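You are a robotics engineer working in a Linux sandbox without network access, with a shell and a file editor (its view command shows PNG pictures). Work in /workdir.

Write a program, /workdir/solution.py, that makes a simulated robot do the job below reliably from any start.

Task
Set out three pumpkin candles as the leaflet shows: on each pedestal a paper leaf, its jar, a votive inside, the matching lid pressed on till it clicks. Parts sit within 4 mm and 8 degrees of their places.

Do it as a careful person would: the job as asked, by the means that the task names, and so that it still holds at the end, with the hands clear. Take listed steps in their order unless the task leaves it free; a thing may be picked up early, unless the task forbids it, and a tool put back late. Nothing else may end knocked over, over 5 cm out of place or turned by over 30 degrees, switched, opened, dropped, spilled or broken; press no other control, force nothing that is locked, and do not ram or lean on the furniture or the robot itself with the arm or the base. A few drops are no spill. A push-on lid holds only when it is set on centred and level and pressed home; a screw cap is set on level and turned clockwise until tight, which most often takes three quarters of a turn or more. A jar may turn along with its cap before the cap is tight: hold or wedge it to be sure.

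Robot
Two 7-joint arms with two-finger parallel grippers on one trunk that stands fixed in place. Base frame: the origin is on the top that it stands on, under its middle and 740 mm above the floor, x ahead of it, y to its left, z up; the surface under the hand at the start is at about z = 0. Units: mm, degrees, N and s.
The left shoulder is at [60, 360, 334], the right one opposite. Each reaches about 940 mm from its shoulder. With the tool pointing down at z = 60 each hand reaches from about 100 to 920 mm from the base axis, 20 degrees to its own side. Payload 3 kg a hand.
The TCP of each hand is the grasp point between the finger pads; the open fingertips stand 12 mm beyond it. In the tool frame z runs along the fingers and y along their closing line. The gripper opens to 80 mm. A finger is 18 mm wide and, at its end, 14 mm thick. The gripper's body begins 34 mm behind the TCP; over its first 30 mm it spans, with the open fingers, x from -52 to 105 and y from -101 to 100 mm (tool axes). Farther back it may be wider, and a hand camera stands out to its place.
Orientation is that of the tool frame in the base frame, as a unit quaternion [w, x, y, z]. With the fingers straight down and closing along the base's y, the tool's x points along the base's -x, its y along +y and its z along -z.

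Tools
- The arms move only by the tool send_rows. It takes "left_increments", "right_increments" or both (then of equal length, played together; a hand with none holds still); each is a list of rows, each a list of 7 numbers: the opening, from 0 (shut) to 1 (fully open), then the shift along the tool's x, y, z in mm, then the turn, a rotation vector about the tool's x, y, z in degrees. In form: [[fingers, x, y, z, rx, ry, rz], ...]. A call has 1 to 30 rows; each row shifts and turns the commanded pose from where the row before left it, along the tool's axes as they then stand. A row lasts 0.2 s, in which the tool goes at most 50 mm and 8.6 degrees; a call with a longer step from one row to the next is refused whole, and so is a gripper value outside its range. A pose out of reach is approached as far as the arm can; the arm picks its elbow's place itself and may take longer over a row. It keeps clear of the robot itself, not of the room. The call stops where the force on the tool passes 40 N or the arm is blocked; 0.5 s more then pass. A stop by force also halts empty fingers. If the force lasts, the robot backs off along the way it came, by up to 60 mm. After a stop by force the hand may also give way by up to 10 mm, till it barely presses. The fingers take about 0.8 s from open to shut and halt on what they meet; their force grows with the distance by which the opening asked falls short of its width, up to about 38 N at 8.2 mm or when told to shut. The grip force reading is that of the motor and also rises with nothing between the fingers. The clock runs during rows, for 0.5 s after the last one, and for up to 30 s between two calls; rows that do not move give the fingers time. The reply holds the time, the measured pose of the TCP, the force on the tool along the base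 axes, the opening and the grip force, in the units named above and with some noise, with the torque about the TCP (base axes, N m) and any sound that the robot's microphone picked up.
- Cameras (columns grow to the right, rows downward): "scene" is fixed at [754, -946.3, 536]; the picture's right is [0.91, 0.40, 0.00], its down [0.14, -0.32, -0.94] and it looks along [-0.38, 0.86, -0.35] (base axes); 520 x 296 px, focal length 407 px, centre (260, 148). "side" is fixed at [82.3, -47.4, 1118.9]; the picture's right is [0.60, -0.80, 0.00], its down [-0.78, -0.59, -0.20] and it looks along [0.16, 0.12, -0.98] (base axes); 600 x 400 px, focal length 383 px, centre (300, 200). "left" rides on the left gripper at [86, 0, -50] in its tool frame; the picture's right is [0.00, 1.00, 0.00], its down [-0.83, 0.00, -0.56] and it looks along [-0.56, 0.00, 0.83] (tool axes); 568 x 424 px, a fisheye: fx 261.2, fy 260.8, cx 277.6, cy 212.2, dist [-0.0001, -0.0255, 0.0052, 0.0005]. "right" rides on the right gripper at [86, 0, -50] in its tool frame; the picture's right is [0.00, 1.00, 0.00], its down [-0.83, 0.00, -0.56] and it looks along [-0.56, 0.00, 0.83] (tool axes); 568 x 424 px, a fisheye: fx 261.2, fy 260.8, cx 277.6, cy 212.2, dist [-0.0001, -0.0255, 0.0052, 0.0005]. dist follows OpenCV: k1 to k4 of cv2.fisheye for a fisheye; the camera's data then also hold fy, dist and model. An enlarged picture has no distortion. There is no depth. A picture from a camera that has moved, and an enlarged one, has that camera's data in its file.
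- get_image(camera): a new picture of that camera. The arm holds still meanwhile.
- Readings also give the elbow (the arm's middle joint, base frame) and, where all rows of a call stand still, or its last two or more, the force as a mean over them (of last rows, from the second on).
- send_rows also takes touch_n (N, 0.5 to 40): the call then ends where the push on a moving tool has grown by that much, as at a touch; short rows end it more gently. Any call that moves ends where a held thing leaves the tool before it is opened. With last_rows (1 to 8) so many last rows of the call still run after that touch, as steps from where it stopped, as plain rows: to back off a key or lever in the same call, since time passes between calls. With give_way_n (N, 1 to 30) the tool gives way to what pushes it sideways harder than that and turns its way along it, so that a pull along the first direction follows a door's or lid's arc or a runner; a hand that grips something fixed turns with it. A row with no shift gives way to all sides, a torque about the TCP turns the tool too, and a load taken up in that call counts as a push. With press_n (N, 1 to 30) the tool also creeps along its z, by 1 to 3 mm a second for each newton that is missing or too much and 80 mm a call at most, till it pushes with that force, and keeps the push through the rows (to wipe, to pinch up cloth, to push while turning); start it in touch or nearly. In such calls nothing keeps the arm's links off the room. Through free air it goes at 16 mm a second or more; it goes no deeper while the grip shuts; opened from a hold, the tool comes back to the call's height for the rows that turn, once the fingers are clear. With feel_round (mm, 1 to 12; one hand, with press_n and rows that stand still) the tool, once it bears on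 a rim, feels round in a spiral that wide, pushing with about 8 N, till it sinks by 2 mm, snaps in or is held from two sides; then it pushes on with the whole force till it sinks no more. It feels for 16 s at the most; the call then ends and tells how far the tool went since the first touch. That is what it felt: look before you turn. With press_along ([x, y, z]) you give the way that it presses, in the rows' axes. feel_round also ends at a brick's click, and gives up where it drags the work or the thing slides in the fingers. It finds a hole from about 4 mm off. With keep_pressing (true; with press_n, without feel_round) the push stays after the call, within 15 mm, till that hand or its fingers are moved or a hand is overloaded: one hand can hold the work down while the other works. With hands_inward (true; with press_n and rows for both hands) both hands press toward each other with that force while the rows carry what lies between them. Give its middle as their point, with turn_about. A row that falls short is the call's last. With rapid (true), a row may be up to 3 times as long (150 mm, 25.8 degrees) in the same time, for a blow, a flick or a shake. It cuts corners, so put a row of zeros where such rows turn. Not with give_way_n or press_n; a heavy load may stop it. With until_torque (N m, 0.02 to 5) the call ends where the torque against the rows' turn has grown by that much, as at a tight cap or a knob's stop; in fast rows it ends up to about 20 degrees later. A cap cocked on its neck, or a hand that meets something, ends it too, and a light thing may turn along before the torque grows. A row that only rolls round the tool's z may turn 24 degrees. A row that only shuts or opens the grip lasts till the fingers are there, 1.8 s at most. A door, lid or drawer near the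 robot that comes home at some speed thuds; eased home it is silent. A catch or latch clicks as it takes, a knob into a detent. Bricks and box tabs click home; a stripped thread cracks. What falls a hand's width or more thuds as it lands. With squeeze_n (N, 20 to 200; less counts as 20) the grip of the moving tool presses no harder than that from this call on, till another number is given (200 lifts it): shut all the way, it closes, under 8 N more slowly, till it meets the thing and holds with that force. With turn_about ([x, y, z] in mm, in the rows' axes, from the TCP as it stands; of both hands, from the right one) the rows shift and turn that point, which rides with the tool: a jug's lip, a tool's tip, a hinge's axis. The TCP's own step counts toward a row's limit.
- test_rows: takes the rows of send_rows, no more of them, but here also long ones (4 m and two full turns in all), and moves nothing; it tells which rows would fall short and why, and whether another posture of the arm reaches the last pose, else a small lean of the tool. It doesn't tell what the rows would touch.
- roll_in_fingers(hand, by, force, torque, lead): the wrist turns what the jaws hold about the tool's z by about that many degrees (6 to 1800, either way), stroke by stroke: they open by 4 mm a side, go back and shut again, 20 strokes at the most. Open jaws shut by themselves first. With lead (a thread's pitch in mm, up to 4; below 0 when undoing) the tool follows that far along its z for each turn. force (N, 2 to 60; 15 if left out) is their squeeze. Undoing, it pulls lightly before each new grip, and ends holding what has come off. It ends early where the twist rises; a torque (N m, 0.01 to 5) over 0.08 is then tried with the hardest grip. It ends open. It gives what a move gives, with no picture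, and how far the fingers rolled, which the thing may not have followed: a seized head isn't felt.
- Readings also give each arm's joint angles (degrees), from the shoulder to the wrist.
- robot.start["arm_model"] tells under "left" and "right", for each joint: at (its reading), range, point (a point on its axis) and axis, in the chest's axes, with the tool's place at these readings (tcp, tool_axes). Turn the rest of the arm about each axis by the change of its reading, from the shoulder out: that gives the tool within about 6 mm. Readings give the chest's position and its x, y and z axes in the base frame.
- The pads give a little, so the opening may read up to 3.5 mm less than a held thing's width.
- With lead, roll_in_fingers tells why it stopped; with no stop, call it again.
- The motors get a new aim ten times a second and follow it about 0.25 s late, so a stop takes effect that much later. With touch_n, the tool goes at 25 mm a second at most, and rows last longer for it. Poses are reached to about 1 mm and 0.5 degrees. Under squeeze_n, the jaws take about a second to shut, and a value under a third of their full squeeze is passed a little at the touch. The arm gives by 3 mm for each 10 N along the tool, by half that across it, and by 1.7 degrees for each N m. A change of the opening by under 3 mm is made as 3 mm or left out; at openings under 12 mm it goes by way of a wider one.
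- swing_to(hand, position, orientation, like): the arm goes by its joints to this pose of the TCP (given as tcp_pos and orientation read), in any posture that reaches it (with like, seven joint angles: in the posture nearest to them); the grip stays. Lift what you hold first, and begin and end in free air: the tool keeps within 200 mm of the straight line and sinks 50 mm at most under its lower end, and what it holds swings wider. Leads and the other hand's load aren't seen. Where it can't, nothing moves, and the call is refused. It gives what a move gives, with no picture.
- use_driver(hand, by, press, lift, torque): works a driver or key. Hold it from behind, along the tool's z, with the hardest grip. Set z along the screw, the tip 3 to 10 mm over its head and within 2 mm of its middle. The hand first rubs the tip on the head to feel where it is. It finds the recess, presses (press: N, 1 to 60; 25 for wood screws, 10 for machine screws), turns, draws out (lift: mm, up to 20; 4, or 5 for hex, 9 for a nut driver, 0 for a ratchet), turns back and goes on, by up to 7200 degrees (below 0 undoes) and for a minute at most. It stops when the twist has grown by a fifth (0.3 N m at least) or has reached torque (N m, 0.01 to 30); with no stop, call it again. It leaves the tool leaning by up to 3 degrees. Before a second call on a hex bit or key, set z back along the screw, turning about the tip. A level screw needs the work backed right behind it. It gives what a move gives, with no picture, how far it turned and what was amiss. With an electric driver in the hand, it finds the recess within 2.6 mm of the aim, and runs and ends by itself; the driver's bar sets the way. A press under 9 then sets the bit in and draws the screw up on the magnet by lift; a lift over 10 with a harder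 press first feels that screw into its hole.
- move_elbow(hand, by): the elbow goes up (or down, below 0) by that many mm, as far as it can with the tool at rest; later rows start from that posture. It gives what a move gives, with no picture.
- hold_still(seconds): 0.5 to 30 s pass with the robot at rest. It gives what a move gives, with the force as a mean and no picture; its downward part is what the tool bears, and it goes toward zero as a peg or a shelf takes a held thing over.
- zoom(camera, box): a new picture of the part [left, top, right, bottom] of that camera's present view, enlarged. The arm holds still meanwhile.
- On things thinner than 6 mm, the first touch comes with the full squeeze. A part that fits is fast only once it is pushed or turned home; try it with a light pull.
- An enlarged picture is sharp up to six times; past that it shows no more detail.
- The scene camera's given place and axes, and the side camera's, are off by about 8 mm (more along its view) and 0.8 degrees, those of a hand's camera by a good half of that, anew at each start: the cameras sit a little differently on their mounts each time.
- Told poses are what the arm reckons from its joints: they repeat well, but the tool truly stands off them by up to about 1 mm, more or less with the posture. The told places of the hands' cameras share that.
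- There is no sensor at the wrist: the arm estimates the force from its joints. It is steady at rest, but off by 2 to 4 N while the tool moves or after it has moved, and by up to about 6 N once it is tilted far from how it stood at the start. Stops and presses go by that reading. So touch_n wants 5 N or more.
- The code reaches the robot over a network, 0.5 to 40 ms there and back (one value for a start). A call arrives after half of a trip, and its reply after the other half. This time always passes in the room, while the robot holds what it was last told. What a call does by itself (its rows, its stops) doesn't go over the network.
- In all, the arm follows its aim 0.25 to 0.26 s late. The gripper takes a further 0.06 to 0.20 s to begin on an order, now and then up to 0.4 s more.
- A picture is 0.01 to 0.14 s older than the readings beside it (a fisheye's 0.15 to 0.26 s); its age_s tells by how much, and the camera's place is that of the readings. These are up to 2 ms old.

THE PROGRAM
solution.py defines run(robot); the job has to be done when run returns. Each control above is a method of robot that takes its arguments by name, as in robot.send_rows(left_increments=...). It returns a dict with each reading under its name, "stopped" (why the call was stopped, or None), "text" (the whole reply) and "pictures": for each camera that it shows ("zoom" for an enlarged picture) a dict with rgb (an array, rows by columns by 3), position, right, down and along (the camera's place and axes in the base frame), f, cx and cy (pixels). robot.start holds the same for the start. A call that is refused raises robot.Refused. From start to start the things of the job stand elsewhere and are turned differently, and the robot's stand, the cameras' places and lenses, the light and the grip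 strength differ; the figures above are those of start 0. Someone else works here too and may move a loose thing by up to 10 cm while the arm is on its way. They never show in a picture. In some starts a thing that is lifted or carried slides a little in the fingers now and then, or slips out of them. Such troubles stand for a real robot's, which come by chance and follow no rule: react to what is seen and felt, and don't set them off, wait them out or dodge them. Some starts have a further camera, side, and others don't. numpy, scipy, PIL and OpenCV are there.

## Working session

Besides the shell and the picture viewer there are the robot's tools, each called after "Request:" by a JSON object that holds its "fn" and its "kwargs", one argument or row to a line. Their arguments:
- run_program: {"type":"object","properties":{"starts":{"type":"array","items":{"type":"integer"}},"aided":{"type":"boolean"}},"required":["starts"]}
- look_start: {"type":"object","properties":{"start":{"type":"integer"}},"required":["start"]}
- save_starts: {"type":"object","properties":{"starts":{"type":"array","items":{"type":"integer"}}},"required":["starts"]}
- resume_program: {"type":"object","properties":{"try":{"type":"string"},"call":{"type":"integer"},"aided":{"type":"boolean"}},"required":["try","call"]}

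Start 0 reads:
time_s: 0.0
left_tcp_pos: [607.4, 320.0, 277.7]
left_orientation: [0.0, 0.001, 1.0, 0.0]
left_contact_force: [0.0, 0.0, 0.0]
left_ft_torque: [0.0, 0.0, 0.0]
left_gripper_width: 80.0
left_grasp_force: 0.0
left_joint angles: [2.0, 3.5, 2.1, 122.6, -0.2, 53.9, 4.2]
left_elbow: [161.9, 353.0, 644.0]
right_tcp_pos: [542.7, -158.3, 319.6]
right_orientation: [0.0, 0.001, 1.0, 0.0]
right_contact_force: [0.0, 0.0, 0.0]
right_ft_torque: [0.0, 0.0, 0.0]
right_gripper_width: 80.0
right_grasp_force: 0.1
right_joint angles: [17.0, -3.4, 5.7, 124.4, 0.4, 58.9, 22.5]
right_elbow: [118.1, -334.0, 654.1]
chest position: [0.0, -0.0, 334.1]
chest axes: [[1.0, -0.0004, 0.0], [0.0004, 1.0, 0.0], [0.0, 0.0, 1.0]]
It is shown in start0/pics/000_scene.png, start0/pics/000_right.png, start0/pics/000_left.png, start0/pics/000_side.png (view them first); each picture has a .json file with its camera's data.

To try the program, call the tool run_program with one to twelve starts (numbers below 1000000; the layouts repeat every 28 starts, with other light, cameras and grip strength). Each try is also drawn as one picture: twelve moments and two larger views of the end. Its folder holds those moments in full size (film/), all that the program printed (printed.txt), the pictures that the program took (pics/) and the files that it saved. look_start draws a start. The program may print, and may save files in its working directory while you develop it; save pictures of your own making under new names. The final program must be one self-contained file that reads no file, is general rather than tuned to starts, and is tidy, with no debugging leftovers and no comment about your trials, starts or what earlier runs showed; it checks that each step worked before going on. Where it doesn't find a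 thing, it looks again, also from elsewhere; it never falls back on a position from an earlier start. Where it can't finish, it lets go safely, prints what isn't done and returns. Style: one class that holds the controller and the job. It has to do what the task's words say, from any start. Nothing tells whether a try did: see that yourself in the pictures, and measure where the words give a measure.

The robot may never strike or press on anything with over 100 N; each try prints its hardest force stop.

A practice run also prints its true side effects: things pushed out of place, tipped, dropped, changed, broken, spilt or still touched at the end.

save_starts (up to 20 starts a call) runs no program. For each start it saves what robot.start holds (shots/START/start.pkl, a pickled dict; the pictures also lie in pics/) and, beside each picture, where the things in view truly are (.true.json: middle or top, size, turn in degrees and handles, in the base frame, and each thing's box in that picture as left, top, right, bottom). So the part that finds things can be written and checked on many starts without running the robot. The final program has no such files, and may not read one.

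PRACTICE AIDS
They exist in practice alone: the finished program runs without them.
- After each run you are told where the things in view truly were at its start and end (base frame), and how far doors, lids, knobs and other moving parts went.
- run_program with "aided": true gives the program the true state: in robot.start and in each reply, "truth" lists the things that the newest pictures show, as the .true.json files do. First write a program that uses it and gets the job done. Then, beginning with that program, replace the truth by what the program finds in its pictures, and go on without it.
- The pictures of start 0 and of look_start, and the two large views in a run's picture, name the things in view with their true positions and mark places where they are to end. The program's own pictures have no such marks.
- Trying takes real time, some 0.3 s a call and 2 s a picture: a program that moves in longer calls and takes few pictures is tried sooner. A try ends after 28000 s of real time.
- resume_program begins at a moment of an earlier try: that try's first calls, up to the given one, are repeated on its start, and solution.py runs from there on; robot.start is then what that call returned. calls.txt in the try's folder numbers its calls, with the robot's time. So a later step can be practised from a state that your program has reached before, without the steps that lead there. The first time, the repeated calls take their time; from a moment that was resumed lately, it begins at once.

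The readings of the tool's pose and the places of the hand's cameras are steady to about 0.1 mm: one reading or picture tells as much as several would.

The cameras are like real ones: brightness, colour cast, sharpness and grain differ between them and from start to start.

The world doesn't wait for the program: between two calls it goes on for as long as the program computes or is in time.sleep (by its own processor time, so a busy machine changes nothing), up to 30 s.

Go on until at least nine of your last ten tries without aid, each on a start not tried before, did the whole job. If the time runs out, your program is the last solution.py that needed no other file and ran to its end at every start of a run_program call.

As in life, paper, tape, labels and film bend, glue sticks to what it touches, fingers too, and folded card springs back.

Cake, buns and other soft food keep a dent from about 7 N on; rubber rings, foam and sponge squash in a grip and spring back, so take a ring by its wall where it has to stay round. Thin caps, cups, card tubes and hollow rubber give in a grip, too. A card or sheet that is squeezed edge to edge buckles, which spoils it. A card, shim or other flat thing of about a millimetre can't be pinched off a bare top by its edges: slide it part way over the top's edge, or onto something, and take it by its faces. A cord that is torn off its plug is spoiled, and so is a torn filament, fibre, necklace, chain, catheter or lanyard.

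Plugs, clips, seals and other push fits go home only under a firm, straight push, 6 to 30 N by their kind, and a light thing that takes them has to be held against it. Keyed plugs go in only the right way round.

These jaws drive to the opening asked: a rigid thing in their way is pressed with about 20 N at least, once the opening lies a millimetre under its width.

```bash
cd /workdir; ls -laR . | head -50; for f in start0/pics/*.json; do echo $f; cat $f; echo; done; nproc; python3 -c "import cv2,scipy,numpy,sys;print(cv2.__version__,scipy.__version__,numpy.__version__,sys.version)"
```

```text
.:
total 16
drwxr-xr-x  4 agent agent 4096 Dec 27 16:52 .
drwxr-xr-x 22 root  root  4096 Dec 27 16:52 ..
drwxr-xr-x  2 agent agent 4096 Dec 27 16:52 pics
drwxr-xr-x  3 agent agent 4096 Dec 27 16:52 start0

./pics:
total 8
drwxr-xr-x 2 agent agent 4096 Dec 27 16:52 .
drwxr-xr-x 4 agent agent 4096 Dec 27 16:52 ..

./start0:
total 12
drwxr-xr-x 3 agent agent 4096 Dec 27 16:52 .
drwxr-xr-x 4 agent agent 4096 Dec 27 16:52 ..
drwxr-xr-x 2 agent agent 4096 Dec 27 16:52 pics

./start0/pics:
total 1284
drwxr-xr-x 2 agent agent   4096 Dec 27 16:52 .
drwxr-xr-x 3 agent agent   4096 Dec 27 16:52 ..
-rw-r--r-- 1 agent agent    270 Jan  1  1970 000_left.json
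-rw-r--r-- 1 agent agent 295550 Jan  1  1970 000_left.png
-rw-r--r-- 1 agent agent    271 Jan  1  1970 000_right.json
-rw-r--r-- 1 agent agent 347738 Jan  1  1970 000_right.png
-rw-r--r-- 1 agent agent    191 Jan  1  1970 000_scene.json
-rw-r--r-- 1 agent agent 252827 Jan  1  1970 000_scene.png
-rw-r--r-- 1 agent agent    194 Jan  1  1970 000_side.json
-rw-r--r-- 1 agent agent 387260 Jan  1  1970 000_side.png
start0/pics/000_left.json
{"position": [522.2, 320.1, 328.0], "right": [0.0031, 1.0, 0.0005], "down": [0.8268, -0.0029, 0.5625], "along": [0.5625, -0.0012, -0.8268], "f": 261.2, "cx": 277.6, "cy": 212.2, "fy": 260.8, "dist": [-0.0001, -0.0255, 0.0052, 0.0005], "model": "fisheye", "age_s": 0.195}
start0/pics/000_right.json
{"position": [456.7, -156.8, 369.4], "right": [0.0027, 1.0, 0.0002], "down": [0.8272, -0.0025, 0.5619], "along": [0.5619, -0.0013, -0.8272], "f": 261.2, "cx": 277.6, "cy": 212.2, "fy": 260.8, "dist": [-0.0001, -0.0255, 0.0052, 0.0005], "model": "fisheye", "age_s": 0.198}
start0/pics/000_scene.json
{"position": [754.0, -946.3, 536.0], "right": [0.9145, 0.4045, 0.0], "down": [0.14, -0.3165, -0.9382], "along": [-0.3795, 0.858, -0.3461], "f": 406.6, "cx": 260.0, "cy": 148.0, "age_s": 0.03}
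start0/pics/000_side.json
{"position": [82.3, -47.4, 1118.9], "right": [0.603, -0.7978, 0.0], "down": [-0.7811, -0.5904, -0.2034], "along": [0.1623, 0.1226, -0.9791], "f": 382.7, "cx": 300.0, "cy": 200.0, "age_s": 0.026}
2
4.12.0 1.16.1 2.3.5 3.13.15 (main, Aug  5 2026, 12:25:43) [GCC 15.3.0]
```

View /workdir/start0/pics/000_scene.png

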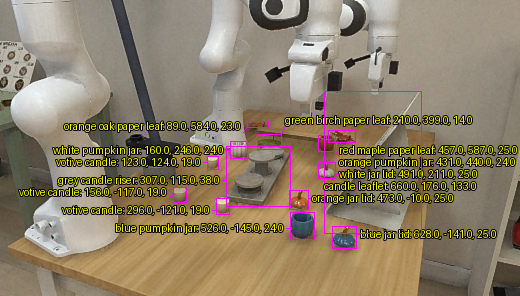

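View /workdir/start0/pics/000_right.png

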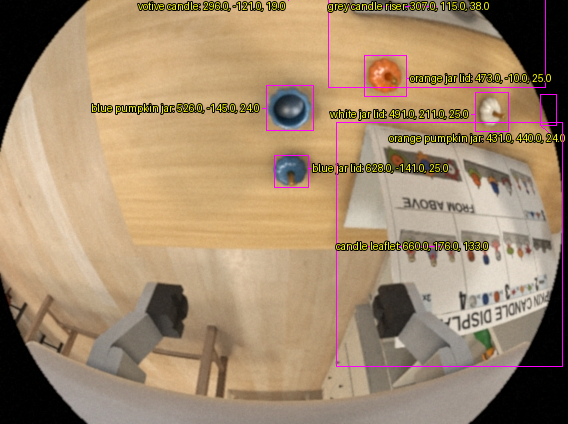

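View /workdir/start0/pics/000_left.png

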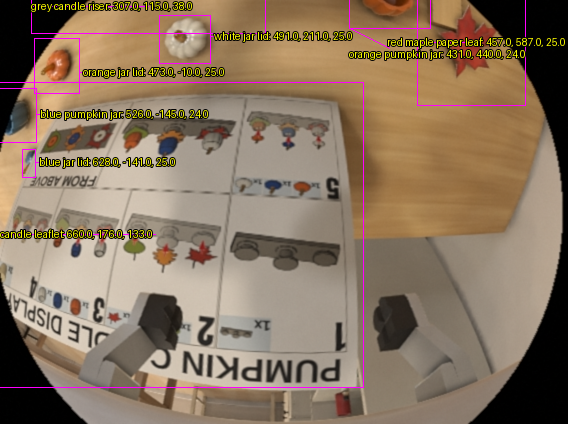

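View /workdir/start0/pics/000_side.png

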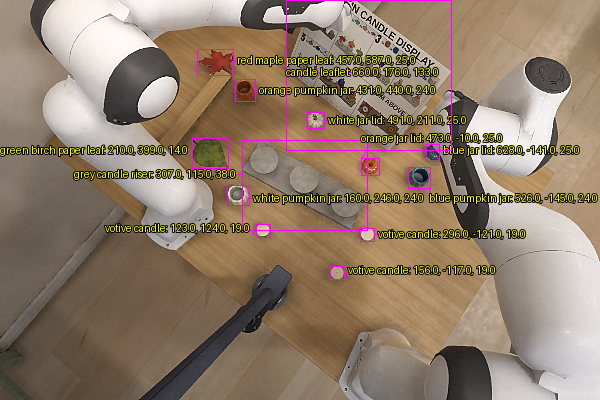

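Request:
{"fn": "save_starts", "kwargs": {
  "starts": [0,1,2,3,4,5,6,7,8,9,10,11,12,13]
}}

```text
shots/0: start.pkl, pics/000_scene.true.json, pics/000_right.true.json, pics/000_left.true.json, pics/000_side.true.json
shots/1: start.pkl, pics/000_scene.true.json, pics/000_right.true.json, pics/000_left.true.json, pics/000_side.true.json
shots/2: start.pkl, pics/000_scene.true.json, pics/000_right.true.json, pics/000_left.true.json, pics/000_side.true.json
shots/3: start.pkl, pics/000_scene.true.json, pics/000_right.true.json, pics/000_left.true.json, pics/000_side.true.json
shots/4: start.pkl, pics/000_scene.true.json, pics/000_right.true.json, pics/000_left.true.json, pics/000_side.true.json
shots/5: start.pkl, pics/000_scene.true.json, pics/000_right.true.json, pics/000_left.true.json, pics/000_side.true.json
shots/6: start.pkl, pics/000_scene.true.json, pics/000_right.true.json, pics/000_left.true.json, pics/000_side.true.json
shots/7: start.pkl, pics/000_scene.true.json, pics/000_right.true.json, pics/000_left.true.json, pics/000_side.true.json
shots/8: start.pkl, pics/000_scene.true.json, pics/000_right.true.json, pics/000_left.true.json, pics/000_side.true.json
shots/9: start.pkl, pics/000_scene.true.json, pics/000_right.true.json, pics/000_left.true.json, pics/000_side.true.json
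shots/10: start.pkl, pics/000_scene.true.json, pics/000_right.true.json, pics/000_left.true.json, pics/000_side.true.json
shots/11: start.pkl, pics/000_scene.true.json, pics/000_right.true.json, pics/000_left.true.json, pics/000_side.true.json
shots/12: start.pkl, pics/000_scene.true.json, pics/000_right.true.json, pics/000_left.true.json, pics/000_side.true.json
shots/13: start.pkl, pics/000_scene.true.json, pics/000_right.true.json, pics/000_left.true.json, pics/000_side.true.json
```

```bash
cd /workdir; ls -R shots/0 shots/1; cat shots/0/pics/000_side.true.json; echo; python3 -c "
import pickle
d=pickle.load(open('shots/0/start.pkl','rb'))
for k,v in d.items():
    if k=='pictures':
        for c,p in v.items(): print(c,{a:(b if a!='rgb' else b.shape) for a,b in p.items()})
    else: print(k,repr(v))
"
```

```text
shots/0:
pics
start.pkl

shots/0/pics:
000_left.json
000_left.png
000_left.true.json
000_right.json
000_right.png
000_right.true.json
000_scene.json
000_scene.png
000_scene.true.json
000_side.json
000_side.png
000_side.true.json

shots/1:
pics
start.pkl

shots/1/pics:
000_left.json
000_left.png
000_left.true.json
000_right.json
000_right.png
000_right.true.json
000_scene.json
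000_scene.png
000_scene.true.json
000_side.json
000_side.png
000_side.true.json
{"time_s": 0.0, "things": [{"name": "grey candle riser", "centre": [307.0, 115.0, 38.0], "size": [370.0, 110.0, 75.0], "yaw": -82.0, "tilt": 0, "foot_top_z": [0.0, 75.0], "box": [242, 140, 367, 230]}, {"name": "red maple paper leaf", "centre": [457.0, 587.0, 25.0], "size": [122.0, 109.0, 28.0], "yaw": 130.0, "tilt": 14, "foot_top_z": [-4.0, 55.0], "box": [197, 49, 233, 75]}, {"name": "white pumpkin jar", "centre": [160.0, 246.0, 24.0], "size": [59.0, 59.0, 48.0], "yaw": 56.0, "tilt": 0, "foot_top_z": [0.0, 48.0], "box": [227, 185, 249, 205]}, {"name": "votive candle", "centre": [123.0, 124.0, 19.0], "size": [37.0, 37.0, 38.0], "yaw": 7.0, "tilt": 0, "foot_top_z": [0.0, 38.0], "box": [256, 224, 270, 237]}, {"name": "orange oak paper leaf", "centre": [89.0, 584.0, 23.0], "size": [138.0, 96.0, 28.0], "yaw": 135.0, "tilt": 9, "foot_top_z": [-4.0, 51.0]}, {"name": "blue pumpkin jar", "centre": [526.0, -145.0, 24.0], "size": [59.0, 59.0, 48.0], "yaw": 133.0, "tilt": 0, "foot_top_z": [0.0, 48.0], "box": [408, 167, 430, 188]}, {"name": "votive candle", "centre": [156.0, -117.0, 19.0], "size": [37.0, 37.0, 38.0], "yaw": -82.0, "tilt": 0, "foot_top_z": [0.0, 38.0], "box": [330, 266, 344, 279]}, {"name": "green birch paper leaf", "centre": [210.0, 399.0, 14.0], "size": [134.0, 96.0, 28.0], "yaw": -90.0, "tilt": 0, "foot_top_z": [0.0, 28.0], "box": [192, 138, 228, 168]}, {"name": "orange pumpkin jar", "centre": [431.0, 440.0, 24.0], "size": [59.0, 59.0, 48.0], "yaw": 61.0, "tilt": 0, "foot_top_z": [0.0, 48.0], "box": [235, 79, 255, 101]}, {"name": "votive candle", "centre": [296.0, -121.0, 19.0], "size": [37.0, 37.0, 38.0], "yaw": 30.0, "tilt": 0, "foot_top_z": [0.0, 38.0], "box": [360, 228, 374, 241]},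 {"name": "white jar lid", "centre": [491.0, 211.0, 25.0], "size": [53.0, 53.0, 50.0], "yaw": 132.0, "tilt": 0, "foot_top_z": [0.0, 50.0], "box": [307, 112, 324, 128]}, {"name": "blue jar lid", "centre": [628.0, -141.0, 25.0], "size": [53.0, 53.0, 50.0], "yaw": 16.0, "tilt": 0, "foot_top_z": [0.0, 50.0], "box": [426, 144, 439, 161]}, {"name": "orange jar lid", "centre": [473.0, -10.0, 25.0], "size": [53.0, 53.0, 50.0], "yaw": 5.0, "tilt": 0, "foot_top_z": [0.0, 50.0], "box": [361, 158, 379, 175]}, {"name": "candle leaflet", "centre": [660.0, 176.0, 133.0], "size": [420.0, 193.0, 265.0], "yaw": -94.0, "tilt": 0, "foot_top_z": [0.0, 265.0], "box": [286, 0, 451, 150]}]}
stopped None
text 'time_s: 0.0\nleft_tcp_pos: [607.4, 320.0, 277.7]\nleft_orientation: [0.0, 0.001, 1.0, 0.0]\nleft_contact_force: [0.0, 0.0, 0.0]\nleft_ft_torque: [0.0, 0.0, 0.0]\nleft_gripper_width: 80.0\nleft_grasp_force: 0.0\nleft_joint angles: [2.0, 3.5, 2.1, 122.6, -0.2, 53.9, 4.2]\nleft_elbow: [161.9, 353.0, 644.0]\nright_tcp_pos: [542.7, -158.3, 319.6]\nright_orientation: [0.0, 0.001, 1.0, 0.0]\nright_contact_force: [0.0, 0.0, 0.0]\nright_ft_torque: [0.0, 0.0, 0.0]\nright_gripper_width: 80.0\nright_grasp_force: 0.1\nright_joint angles: [17.0, -3.4, 5.7, 124.4, 0.4, 58.9, 22.5]\nright_elbow: [118.1, -334.0, 654.1]\nchest position: [0.0, -0.0, 334.1]\nchest axes: [[1.0, -0.0004, 0.0], [0.0004, 1.0, 0.0], [0.0, 0.0, 1.0]]'
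time_s 0.0
left_tcp_pos [607.4, 320.0, 277.7]
left_orientation [0.0, 0.001, 1.0, 0.0]
left_contact_force [0.0, 0.0, 0.0]
left_ft_torque [0.0, 0.0, 0.0]
left_gripper_width 80.0
left_grasp_force 0.0
left_joint angles [2.0, 3.5, 2.1, 122.6, -0.2, 53.9, 4.2]
left_elbow [161.9, 353.0, 644.0]
right_tcp_pos [542.7, -158.3, 319.6]
right_orientation [0.0, 0.001, 1.0, 0.0]
right_contact_force [0.0, 0.0, 0.0]
right_ft_torque [0.0, 0.0, 0.0]
right_gripper_width 80.0
right_grasp_force 0.1
right_joint angles [17.0, -3.4, 5.7, 124.4, 0.4, 58.9, 22.5]
right_elbow [118.1, -334.0, 654.1]
chest position [0.0, -0.0, 334.1]
chest axes [[1.0, -0.0004, 0.0], [0.0004, 1.0, 0.0], [0.0, 0.0, 1.0]]
scene {'position': array([ 754. , -946.3,  536. ]), 'right': array([0.9145, 0.4045, 0.    ]), 'down': array([ 0.14  , -0.3165, -0.9382]), 'along': array([-0.3795,  0.858 , -0.3461]), 'f': 406.6, 'cx': 260.0, 'cy': 148.0, 'age_s': 0.03, 'rgb': (296, 520, 3)}
right {'position': array([ 456.7, -156.8,  369.4]), 'right': array([2.7e-03, 1.0e+00, 2.0e-04]), 'down': array([ 0.8272, -0.0025,  0.5619]), 'along': array([ 0.5619, -0.0013, -0.8272]), 'f': 261.2, 'cx': 277.6, 'cy': 212.2, 'fy': 260.8, 'dist': array([-0.0001, -0.0255,  0.0052,  0.0005]), 'model': 'fisheye', 'age_s': 0.198, 'rgb': (424, 568, 3)}
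left {'position': array([522.2, 320.1, 328. ]), 'right': array([3.1e-03, 1.0e+00, 5.0e-04]), 'down': array([ 0.8268, -0.0029,  0.5625]), 'along': array([ 0.5625, -0.0012, -0.8268]), 'f': 261.2, 'cx': 277.6, 'cy': 212.2, 'fy': 260.8, 'dist': array([-0.0001, -0.0255,  0.0052,  0.0005]), 'model': 'fisheye', 'age_s': 0.195, 'rgb': (424, 568, 3)}
side {'position': array([  82.3,  -47.4, 1118.9]), 'right': array([ 0.603 , -0.7978,  0.    ]), 'down': array([-0.7811, -0.5904, -0.2034]), 'along': array([ 0.1623,  0.1226, -0.9791]), 'f': 382.7, 'cx': 300.0, 'cy': 200.0, 'age_s': 0.026, 'rgb': (400, 600, 3)}
arm_model {'left': {'at': [2.04, 3.52, 2.14, 122.56, -0.16, 53.91, 4.19], 'range': [[-164.0, 164.0], [-99.0, 99.0], [-164.0, 164.0], [6.0, 174.0], [-164.0, 164.0], [-33.0, 179.0], [-209.0, 119.0]], 'point': [[60.0, 360.0, 0.0], [60.0, 360.0, 0.0], [79.4, 359.3, 315.4], [161.5, 353.3, 310.4], [519.5, 326.7, 150.9], [519.5, 326.7, 150.9], [607.3, 320.2, 44.0]], 'axis': [[0.0, 0.0, -1.0], [0.0357, 0.9994, 0.0], [-0.0613, 0.0022, -0.9981], [0.0729, 0.9973, -0.0023], [-0.806, 0.0603, 0.5888], [0.0746, 0.9972, 0.0], [-0.0002, 0.0001, 1.0]], 'slides': [False, False, False, False, False, False, False], 'tcp': [607.3, 320.2, -56.0], 'tool_axes': [[-1.0, 0.0015, -0.0002], [0.0015, 1.0, -0.0001], [0.0002, -0.0001, -1.0]]}, 'right': {'at': [16.97, -3.36, 5.67, 124.45, 0.38, 58.9, 22.5], 'range': [[-164.0, 164.0], [-99.0, 99.0], [-164.0, 164.0], [6.0, 174.0], [-164.0, 164.0], [-33.0, 179.0], [-209.0, 119.0]], 'point': [[60.0, -360.0, 0.0], [60.0, -360.0, 0.0], [42.3, -365.4, 315.5], [118.3, -333.7, 320.3], [461.4, -191.4, 192.5], [461.4, -191.4, 192.5], [542.7, -157.8, 85.5]], 'axis': [[0.0, 0.0, 1.0], [-0.2919, 0.9564, 0.0], [-0.056, -0.0171, 0.9983], [-0.3849, 0.923, -0.0058], [0.7914, 0.3268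, -0.5167], [-0.3817, 0.9243, -0.0001], [-0.0001, -0.0002, -1.0]], 'slides': [False, False, False, False, False, False, False], 'tcp': [542.7, -157.9, -14.5], 'tool_axes': [[-1.0, 0.001, 0.0001], [0.001, 1.0, -0.0002], [-0.0001, -0.0002, -1.0]]}}
```

```bash
cd /workdir; cat > mont.py <<'E'
import sys,cv2,numpy as np
def mont(files,out,cols,scale=1.0):
    ims=[cv2.imread(f) if isinstance(f,str) else f for f in files]
    ims=[i for i in ims if i is not None]
    ims=[cv2.resize(i,None,fx=scale,fy=scale,interpolation=cv2.INTER_CUBIC if scale>1 else cv2.INTER_AREA) for i in ims]
    H=max(i.shape[0] for i in ims);W=max(i.shape[1] for i in ims)
    rows=(len(ims)+cols-1)//cols
    M=np.zeros((rows*H,cols*W,3),np.uint8)
    for k,i in enumerate(ims):
        r,c=divmod(k,cols);M[r*H:r*H+i.shape[0],c*W:c*W+i.shape[1]]=i
    cv2.imwrite(out,M)
if __name__=='__main__':
    mont(sys.argv[4:],sys.argv[1],int(sys.argv[2]),float(sys.argv[3]))
E
mkdir -p v; python3 mont.py v/a.png 3 1 shots/{0,1,2,3,4,5,6,7,8}/pics/000_side.png; python3 mont.py v/b.png 3 1.2 shots/{0,1,2,3,4,5,6,7,8}/pics/000_scene.png; python3 mont.py v/c.png 3 1 shots/{0,1,2,3,4,5,6,7,8}/pics/000_left.png
```

```text
(no output)
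```

View /workdir/v/a.png

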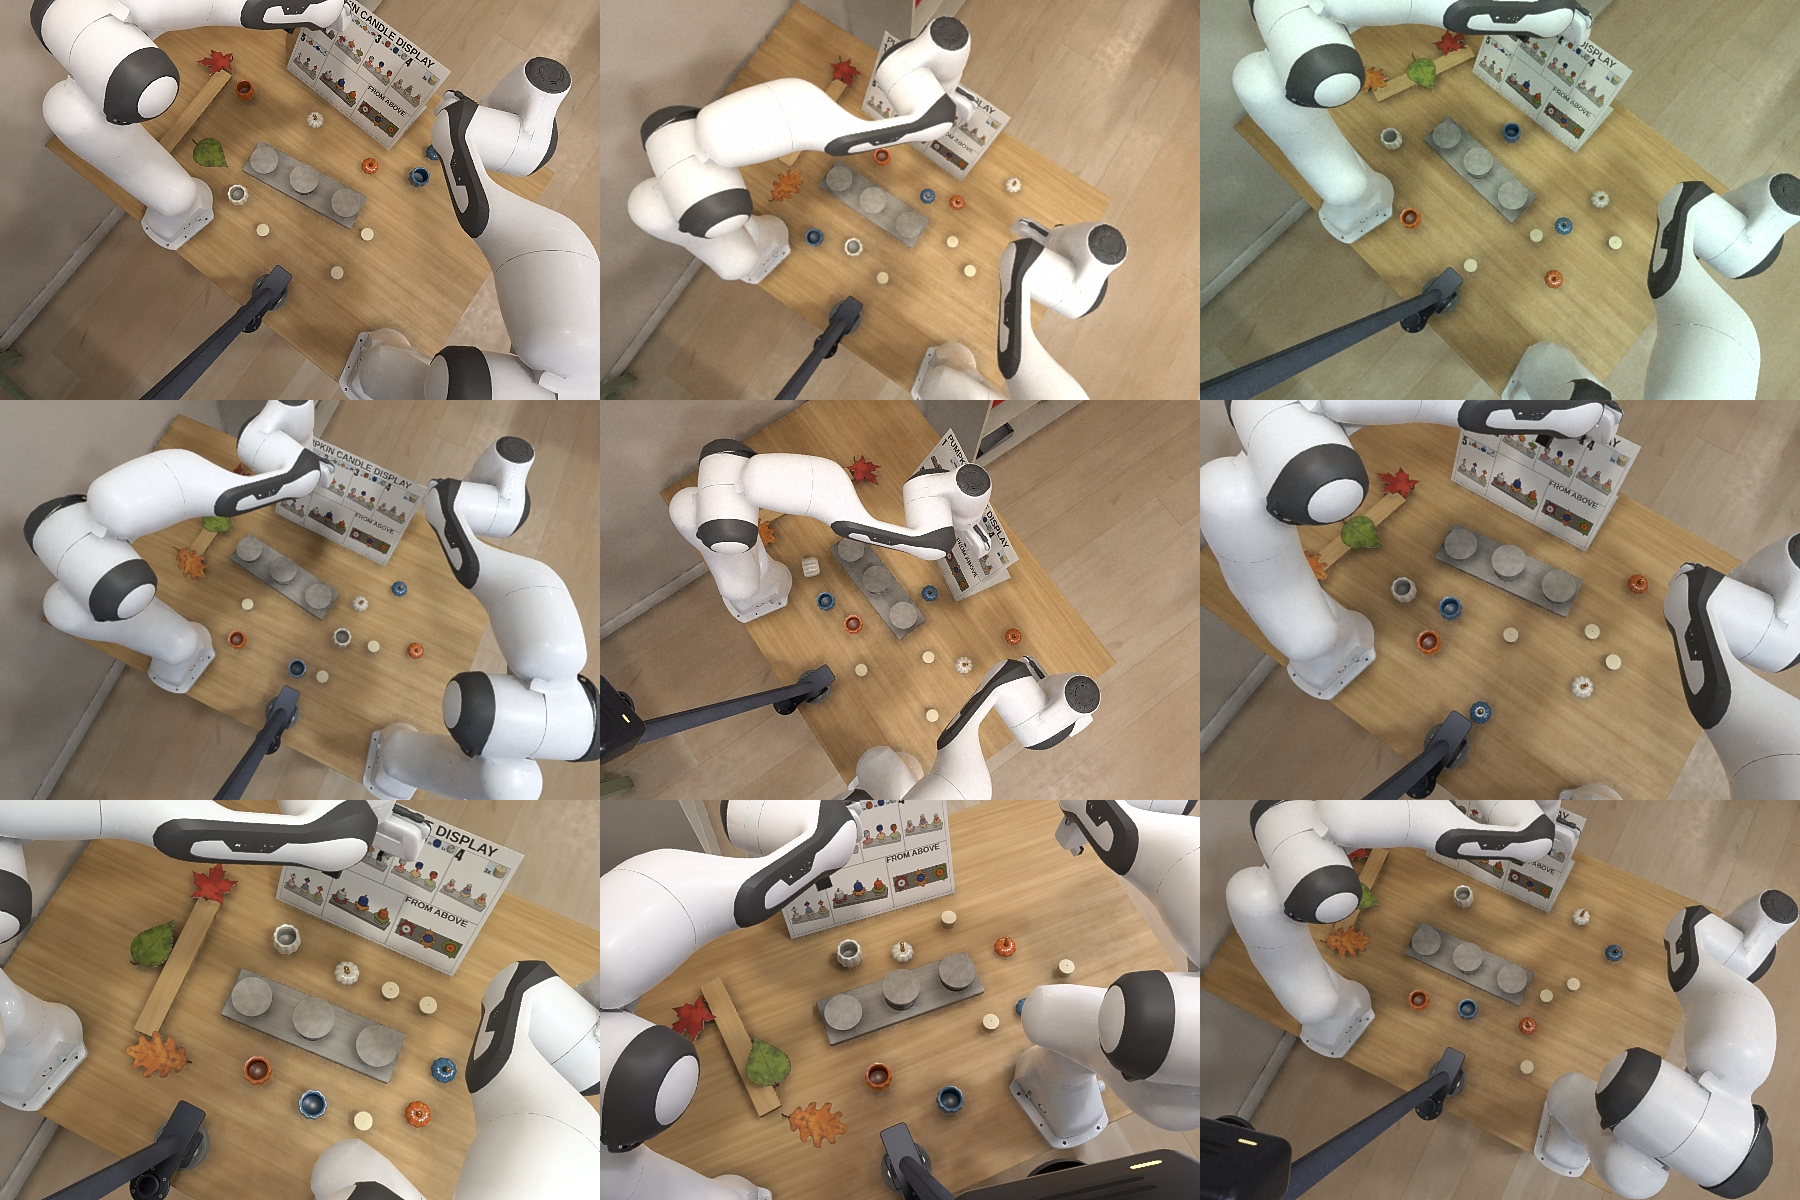

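View /workdir/v/b.png

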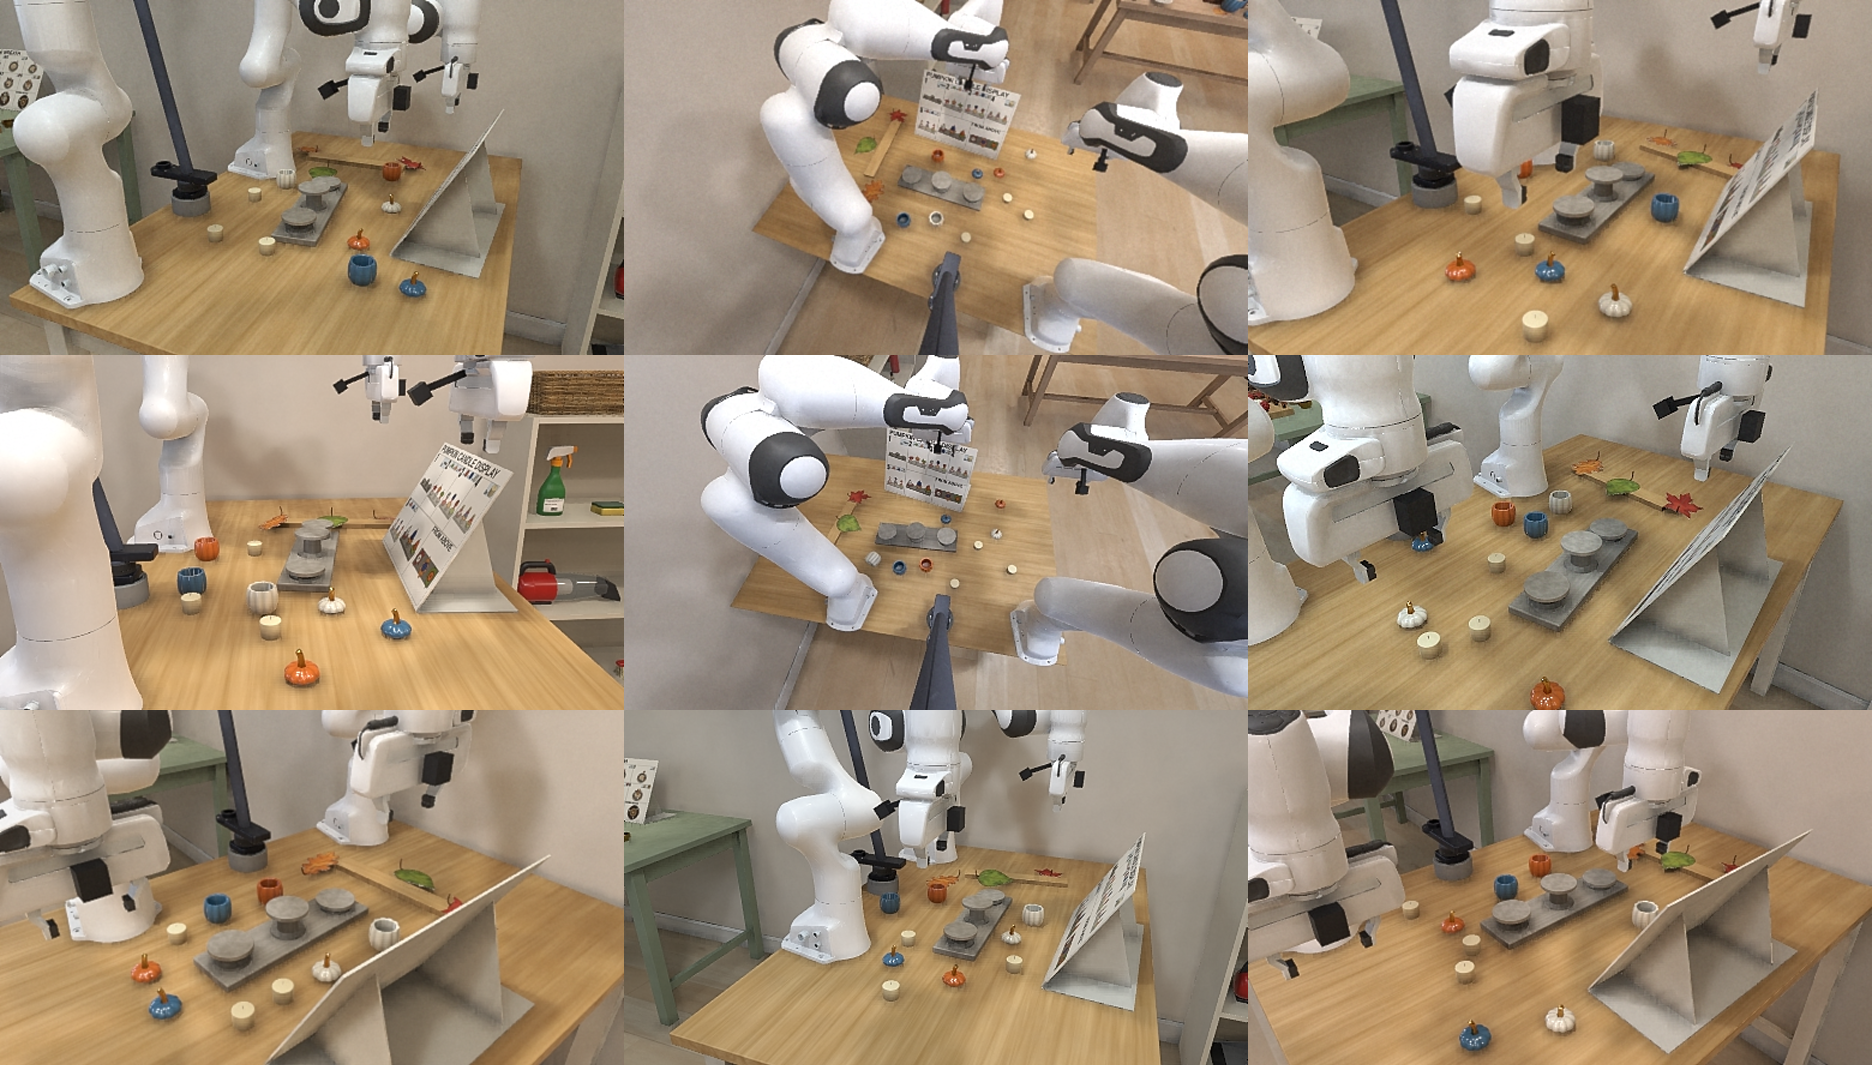

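View /workdir/v/c.png

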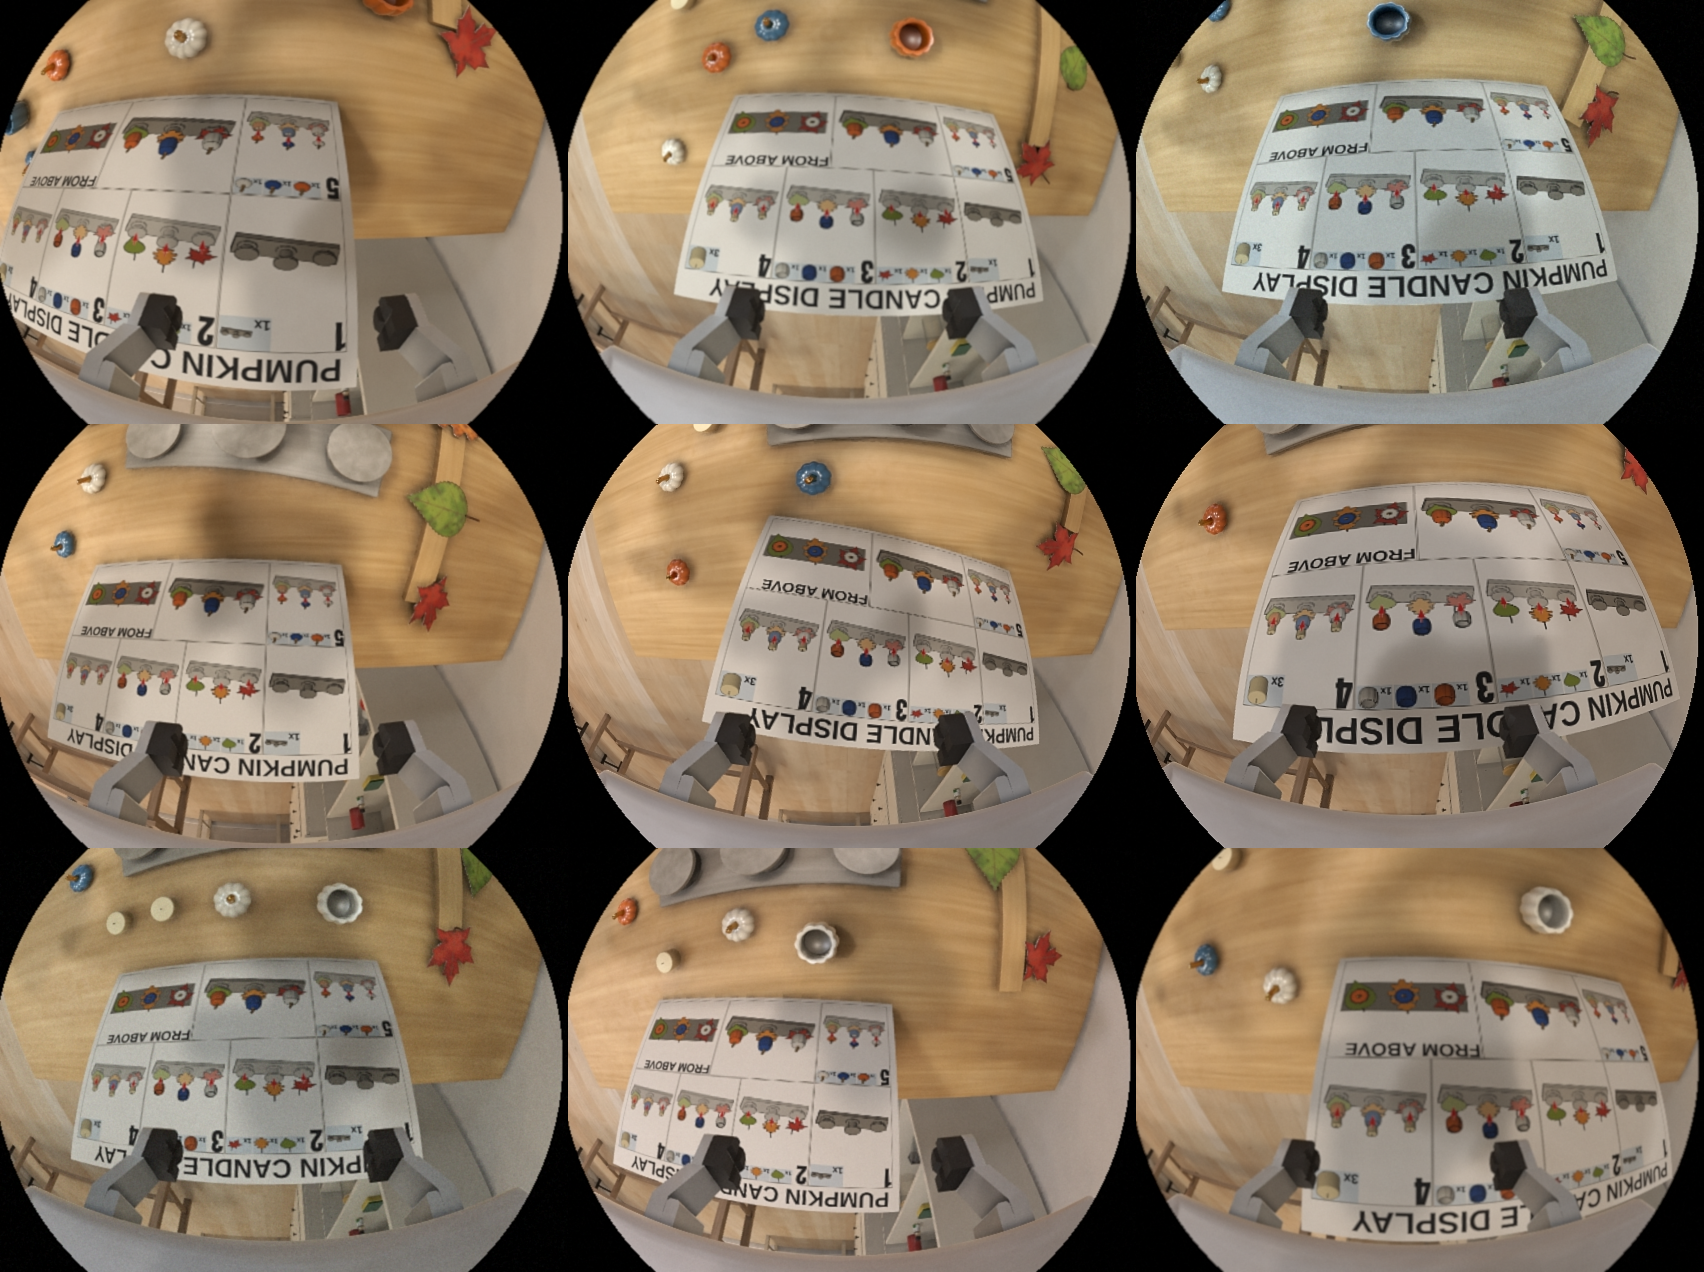

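Request:
{"fn": "save_starts", "kwargs": {
  "starts": [14,15,16,17,18,19,20,21,22,23,24,25,26,27,28,29,32]
}}

```text
shots/14: start.pkl, pics/000_scene.true.json, pics/000_right.true.json, pics/000_left.true.json, pics/000_side.true.json
shots/15: start.pkl, pics/000_scene.true.json, pics/000_right.true.json, pics/000_left.true.json, pics/000_side.true.json
shots/16: start.pkl, pics/000_scene.true.json, pics/000_right.true.json, pics/000_left.true.json, pics/000_side.true.json
shots/17: start.pkl, pics/000_scene.true.json, pics/000_right.true.json, pics/000_left.true.json, pics/000_side.true.json
shots/18: start.pkl, pics/000_scene.true.json, pics/000_right.true.json, pics/000_left.true.json, pics/000_side.true.json
shots/19: start.pkl, pics/000_scene.true.json, pics/000_right.true.json, pics/000_left.true.json, pics/000_side.true.json
shots/20: start.pkl, pics/000_scene.true.json, pics/000_right.true.json, pics/000_left.true.json, pics/000_side.true.json
shots/21: start.pkl, pics/000_scene.true.json, pics/000_right.true.json, pics/000_left.true.json, pics/000_side.true.json
shots/22: start.pkl, pics/000_scene.true.json, pics/000_right.true.json, pics/000_left.true.json, pics/000_side.true.json
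shots/23: start.pkl, pics/000_scene.true.json, pics/000_right.true.json, pics/000_left.true.json, pics/000_side.true.json
shots/24: start.pkl, pics/000_scene.true.json, pics/000_right.true.json, pics/000_left.true.json, pics/000_side.true.json
shots/25: start.pkl, pics/000_scene.true.json, pics/000_right.true.json, pics/000_left.true.json, pics/000_side.true.json
shots/26: start.pkl, pics/000_scene.true.json, pics/000_right.true.json, pics/000_left.true.json, pics/000_side.true.json
shots/27: start.pkl, pics/000_scene.true.json, pics/000_right.true.json, pics/000_left.true.json, pics/000_side.true.json
shots/28: start.pkl, pics/000_scene.true.json, pics/000_right.true.json, pics/000_left.true.json, pics/000_side.true.json
shots/29: start.pkl, pics/000_scene.true.json, pics/000_right.true.json, pics/000_left.true.json, pics/000_side.true.json
shots/32: start.pkl, pics/000_scene.true.json, pics/000_right.true.json, pics/000_left.true.json, pics/000_side.true.json
```

```bash
cd /workdir; cat > tr.py <<'E'
import json,glob,pickle,sys
def truth(s):
    out=[]
    for f in sorted(glob.glob(f'shots/{s}/pics/*.true.json')):
        for t in json.load(open(f))['things']:
            if not any(o['name']==t['name'] and o['centre']==t['centre'] for o in out): out.append(t)
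    return sorted(out,key=lambda t:t['name'].split()[::-1])
if __name__=='__main__':
  for s in map(int,sys.argv[1:]):
    d=pickle.load(open(f'shots/{s}/start.pkl','rb'))
    print('==',s,list(d['pictures']),d['left_tcp_pos'],d['right_tcp_pos'],d['chest position'])
    print('; '.join(f"{t['name'].split()[0][:3]}{t['name'].split()[-1][:4]} {[int(c) for c in t['centre']]} y{int(t['yaw'])}"+(f" T{t['tilt']}" if t['tilt'] else '')+(f" {t['size']}" if 'riser' in t['name'] and t['size']!=[370,110,75] else '') for t in truth(s)))
E
python3 tr.py $(seq 0 13)
```

```text
== 0 ['scene', 'right', 'left', 'side'] [607.4, 320.0, 277.7] [542.7, -158.3, 319.6] [0.0, -0.0, 334.1]
votcand [123, 124, 19] y7; votcand [156, -117, 19] y-82; votcand [296, -121, 19] y30; blujar [526, -145, 24] y133; orajar [431, 440, 24] y61; whijar [160, 246, 24] y56; greleaf [210, 399, 14] y-90; redleaf [457, 587, 25] y130 T14; oraleaf [89, 584, 23] y135 T9; canleaf [660, 176, 133] y-94; blulid [628, -141, 25] y16; oralid [473, -10, 25] y5; whilid [491, 211, 25] y132; grerise [307, 115, 38] y-82
== 1 ['scene', 'right', 'left', 'side'] [608.4, 110.1, 346.0] [459.6, -310.8, 303.5] [0.0, 0.1, 334.0]
votcand [380, -149, 19] y-17; votcand [334, -244, 19] y-124; votcand [163, -28, 19] y150; blujar [148, 222, 24] y-103; orajar [485, 193, 24] y49; whijar [192, 102, 24] y104; greleaf [441, 550, 14] y156; redleaf [662, 466, 25] y-126 T10; oraleaf [227, 406, 14] y-8; canleaf [674, 136, 133] y-93; blulid [463, -2, 25] y159; oralid [499, -95, 25] y86; whilid [652, -217, 25] y86; grerise [345, 130, 38] y-90
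== 2 ['scene', 'right', 'left', 'side'] [626.5, 210.7, 339.6] [500.6, -344.3, 298.6] [0.0, 0.0, 333.8]
votcand [113, -4, 19] y142; votcand [299, -81, 19] y-73; votcand [434, -257, 19] y-125; blujar [481, 179, 24] y172; orajar [93, 211, 24] y13; whijar [223, 429, 24] y-88; greleaf [444, 521, 30] y-106; redleaf [596, 542, 23] y-9 T10; oraleaf [321, 642, 22] y-79 T10; canleaf [663, 213, 133] y-88; blulid [377, -120, 25] y44; oralid [243, -198, 25] y-51; whilid [510, -146, 25] y-160; grerise [338, 177, 38] y-91
== 3 ['scene', 'right', 'left', 'side'] [547.6, 218.4, 336.2] [614.0, -197.2, 331.3] [0.0, 0.1, 333.9]
votcand [146, -63, 19] y23; votcand [249, 245, 19] y144; votcand [297, -167, 19] y-78; blujar [134, 16, 24] y176; orajar [135, 220, 24] y-59; whijar [280, -68, 24] y-98; greleaf [467, 472, 30] y-93; redleaf [649, 500, 27] y16 T13; oraleaf [292, 486, 28] y-111 T16; canleaf [671, 103, 133] y-93; blulid [512, -173, 25] y173; oralid [345, -293, 25] y165; whilid [410, -77, 25] y-83; learest [471, 477, 8] y-95; grerise [389, 186, 38] y81
== 4 ['scene', 'right', 'left', 'side'] [547.9, 82.3, 348.8] [469.9, -363.1, 325.7] [0.1, 0.2, 334.1]
votcand [332, -124, 19] y-72; votcand [144, -40, 19] y28; votcand [241, -271, 19] y112; blujar [172, 196, 24] y-48; orajar [202, 88, 24] y112; whijar [194, 316, 29] y-70 T86; greleaf [350, 482, 26] y-105 T11; redleaf [521, 489, 23] y-81 T9; oraleaf [113, 518, 24] y-63 T14; canleaf [641, 156, 133] y-101; blulid [454, 37, 25] y-39; oralid [586, -223, 25] y161; whilid [409, -205, 25] y-34; grerise [335, 156, 38] y-88
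== 5 ['scene', 'right', 'left', 'side'] [665.4, 143.4, 298.2] [479.9, -289.0, 283.8] [0.0, 0.0, 334.0]
votcand [409, -136, 19] y2; votcand [291, 23, 19] y153; votcand [373, -215, 19] y-145; blujar [263, 181, 24] y-118; orajar [166, 174, 24] y-24; whijar [237, 307, 24] y-51; greleaf [298, 496, 30] y-91; redleaf [476, 525, 25] y99 T13; oraleaf [145, 562, 30] y-83; canleaf [675, 201, 133] y-87; blulid [102, -20, 25] y-32; oralid [587, -170, 25] y-153; whilid [285, -186, 25] y-36; grerise [434, 125, 38] y-82
== 6 ['scene', 'right', 'left', 'side'] [554.9, -73.5, 334.9] [426.5, -482.8, 257.3] [-0.1, 0.1, 333.9]
votcand [195, -292, 19] y72; votcand [466, -313, 19] y-45; votcand [461, -230, 19] y128; blujar [179, -191, 24] y-32; orajar [189, -64, 24] y10; whijar [464, 12, 24] y-105; greleaf [335, 267, 22] y-9 T10; redleaf [521, 223, 24] y14 T10; oraleaf [126, 128, 22] y106 T11; canleaf [647, -125, 133] y-89; blulid [362, -396, 25] y-144; oralid [258, -385, 25] y128; whilid [460, -133, 25] y116; grerise [326, -119, 38] y-86
== 7 ['scene', 'right', 'left', 'side'] [525.2, -28.2, 337.8] [367.0, -531.4, 346.9] [-0.0, 0.0, 334.1]
votcand [213, -292, 19] y-137; votcand [268, -513, 19] y27; votcand [491, -317, 19] y135; blujar [89, -136, 24] y103; orajar [191, -17, 24] y-7; whijar [490, -62, 24] y-88; greleaf [320, 190, 26] y5 T16; redleaf [479, 331, 22] y105 T10; oraleaf [158, 140, 14] y-125; canleaf [673, -166, 133] y-94; blulid [215, -388, 25] y52; oralid [376, -413, 25] y-20; whilid [455, -182, 25] y-3; learest [382, 238, 8] y-83; grerise [348, -133, 38] y-92
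== 8 ['scene', 'right', 'left', 'side'] [598.1, 38.4, 270.5] [506.7, -441.1, 257.1] [0.1, -0.1, 334.1]
votcand [325, -147, 19] y-139; votcand [121, -181, 19] y-122; votcand [389, -202, 19] y97; blujar [193, 34, 24] y93; orajar [158, 168, 24] y-135; whijar [494, 199, 24] y-46; greleaf [361, 482, 30] y-83; redleaf [513, 569, 22] y-37 T10; oraleaf [224, 443, 28] y-57 T14; canleaf [667, 159, 133] y-91; blulid [533, -272, 25] y-126; oralid [227, -136, 25] y88; whilid [595, -140, 25] y-26; grerise [320, 94, 38] y-90
== 9 ['scene', 'right', 'left', 'side'] [523.7, 280.4, 344.8] [518.0, -120.2, 342.0] [0.1, 0.2, 333.9]
votcand [452, -228, 19] y103; votcand [419, 56, 19] y-47; votcand [409, 198, 19] y16; blujar [272, -188, 24] y-171; orajar [44, 196, 24] y-41; whijar [267, 446, 24] y37; greleaf [318, 693, 14] y-65; redleaf [536, 613, 23] y111 T11; oraleaf [157, 690, 24] y94 T9; canleaf [597, 218, 133] y-96; blulid [396, -99, 25] y-164; oralid [291, -68, 25] y149; whilid [37, 100, 25] y-129; grerise [297, 199, 38] y-94
== 10 ['scene', 'right', 'left', 'side'] [542.1, -49.9, 295.6] [694.3, -360.4, 295.6] [-0.1, -0.0, 334.0]
votcand [172, -168, 19] y-25; votcand [530, -390, 19] y130; votcand [450, -551, 19] y19; blujar [145, -69, 24] y-135; orajar [101, 21, 24] y-179; whijar [192, -345, 24] y-109; greleaf [250, 193, 30] y-84; redleaf [383, 204, 30] y-82; oraleaf [57, 200, 25] y-120 T12; canleaf [679, -110, 133] y-91; blulid [333, -557, 25] y-106; oralid [350, -423, 25] y55; whilid [131, -480, 25] y-164; grerise [323, -106, 38] y-89
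== 11 ['scene', 'right', 'left', 'side'] [571.5, 353.5, 269.1] [513.3, -191.9, 335.6] [-0.2, 0.1, 334.0]
votcand [237, 179, 19] y-62; votcand [119, 86, 19] y129; votcand [217, 24, 19] y-105; blujar [486, -70, 24] y-99; orajar [508, 235, 24] y169; whijar [274, -210, 24] y-79; greleaf [461, 358, 28] y82 T14; redleaf [481, 98, 14] y7; oraleaf [309, 472, 23] y-144 T13; canleaf [672, 66, 133] y-92; blulid [475, -166, 25] y13; oralid [368, -263, 25] y-46; whilid [534, -279, 25] y25; learest [460, 394, 8] y-97; grerise [345, 80, 38] y-90
== 12 ['scene', 'right', 'left', 'side'] [609.9, 319.9, 310.3] [694.5, -360.1, 240.8] [-0.1, 0.0, 334.0]
votcand [223, -278, 19] y-153; votcand [192, 16, 19] y-92; votcand [485, 59, 19] y51; blujar [193, 437, 24] y-27; orajar [485, 194, 24] y41; whijar [158, 268, 24] y113; greleaf [418, 501, 30] y-100; redleaf [575, 451, 32] y79 T18; oraleaf [238, 585, 23] y-88 T13; canleaf [649, 108, 133] y-88; blulid [448, -222, 25] y17; oralid [469, -60, 25] y-44; whilid [302, -127, 25] y116; learest [423, 505, 8] y-102; grerise [366, 189, 38] y-91
== 13 ['scene', 'right', 'left', 'side'] [512.1, 326.3, 338.7] [559.5, -72.4, 347.6] [0.2, -0.1, 334.1]
votcand [485, 208, 19] y62; votcand [431, -46, 19] y27; votcand [470, 34, 19] y-33; blujar [173, 211, 24] y4; orajar [290, 476, 24] y2; whijar [112, -22, 24] y-95; greleaf [471, 383, 14] y95; redleaf [602, 564, 24] y-86 T12; oraleaf [243, 653, 30] y-67; canleaf [683, 236, 133] y-89; blulid [296, -30, 25] y107; oralid [301, -203, 25] y106; whilid [468, -137, 25] y-85; learest [395, 596, 8] y-104; grerise [331, 225, 38] y-91
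```

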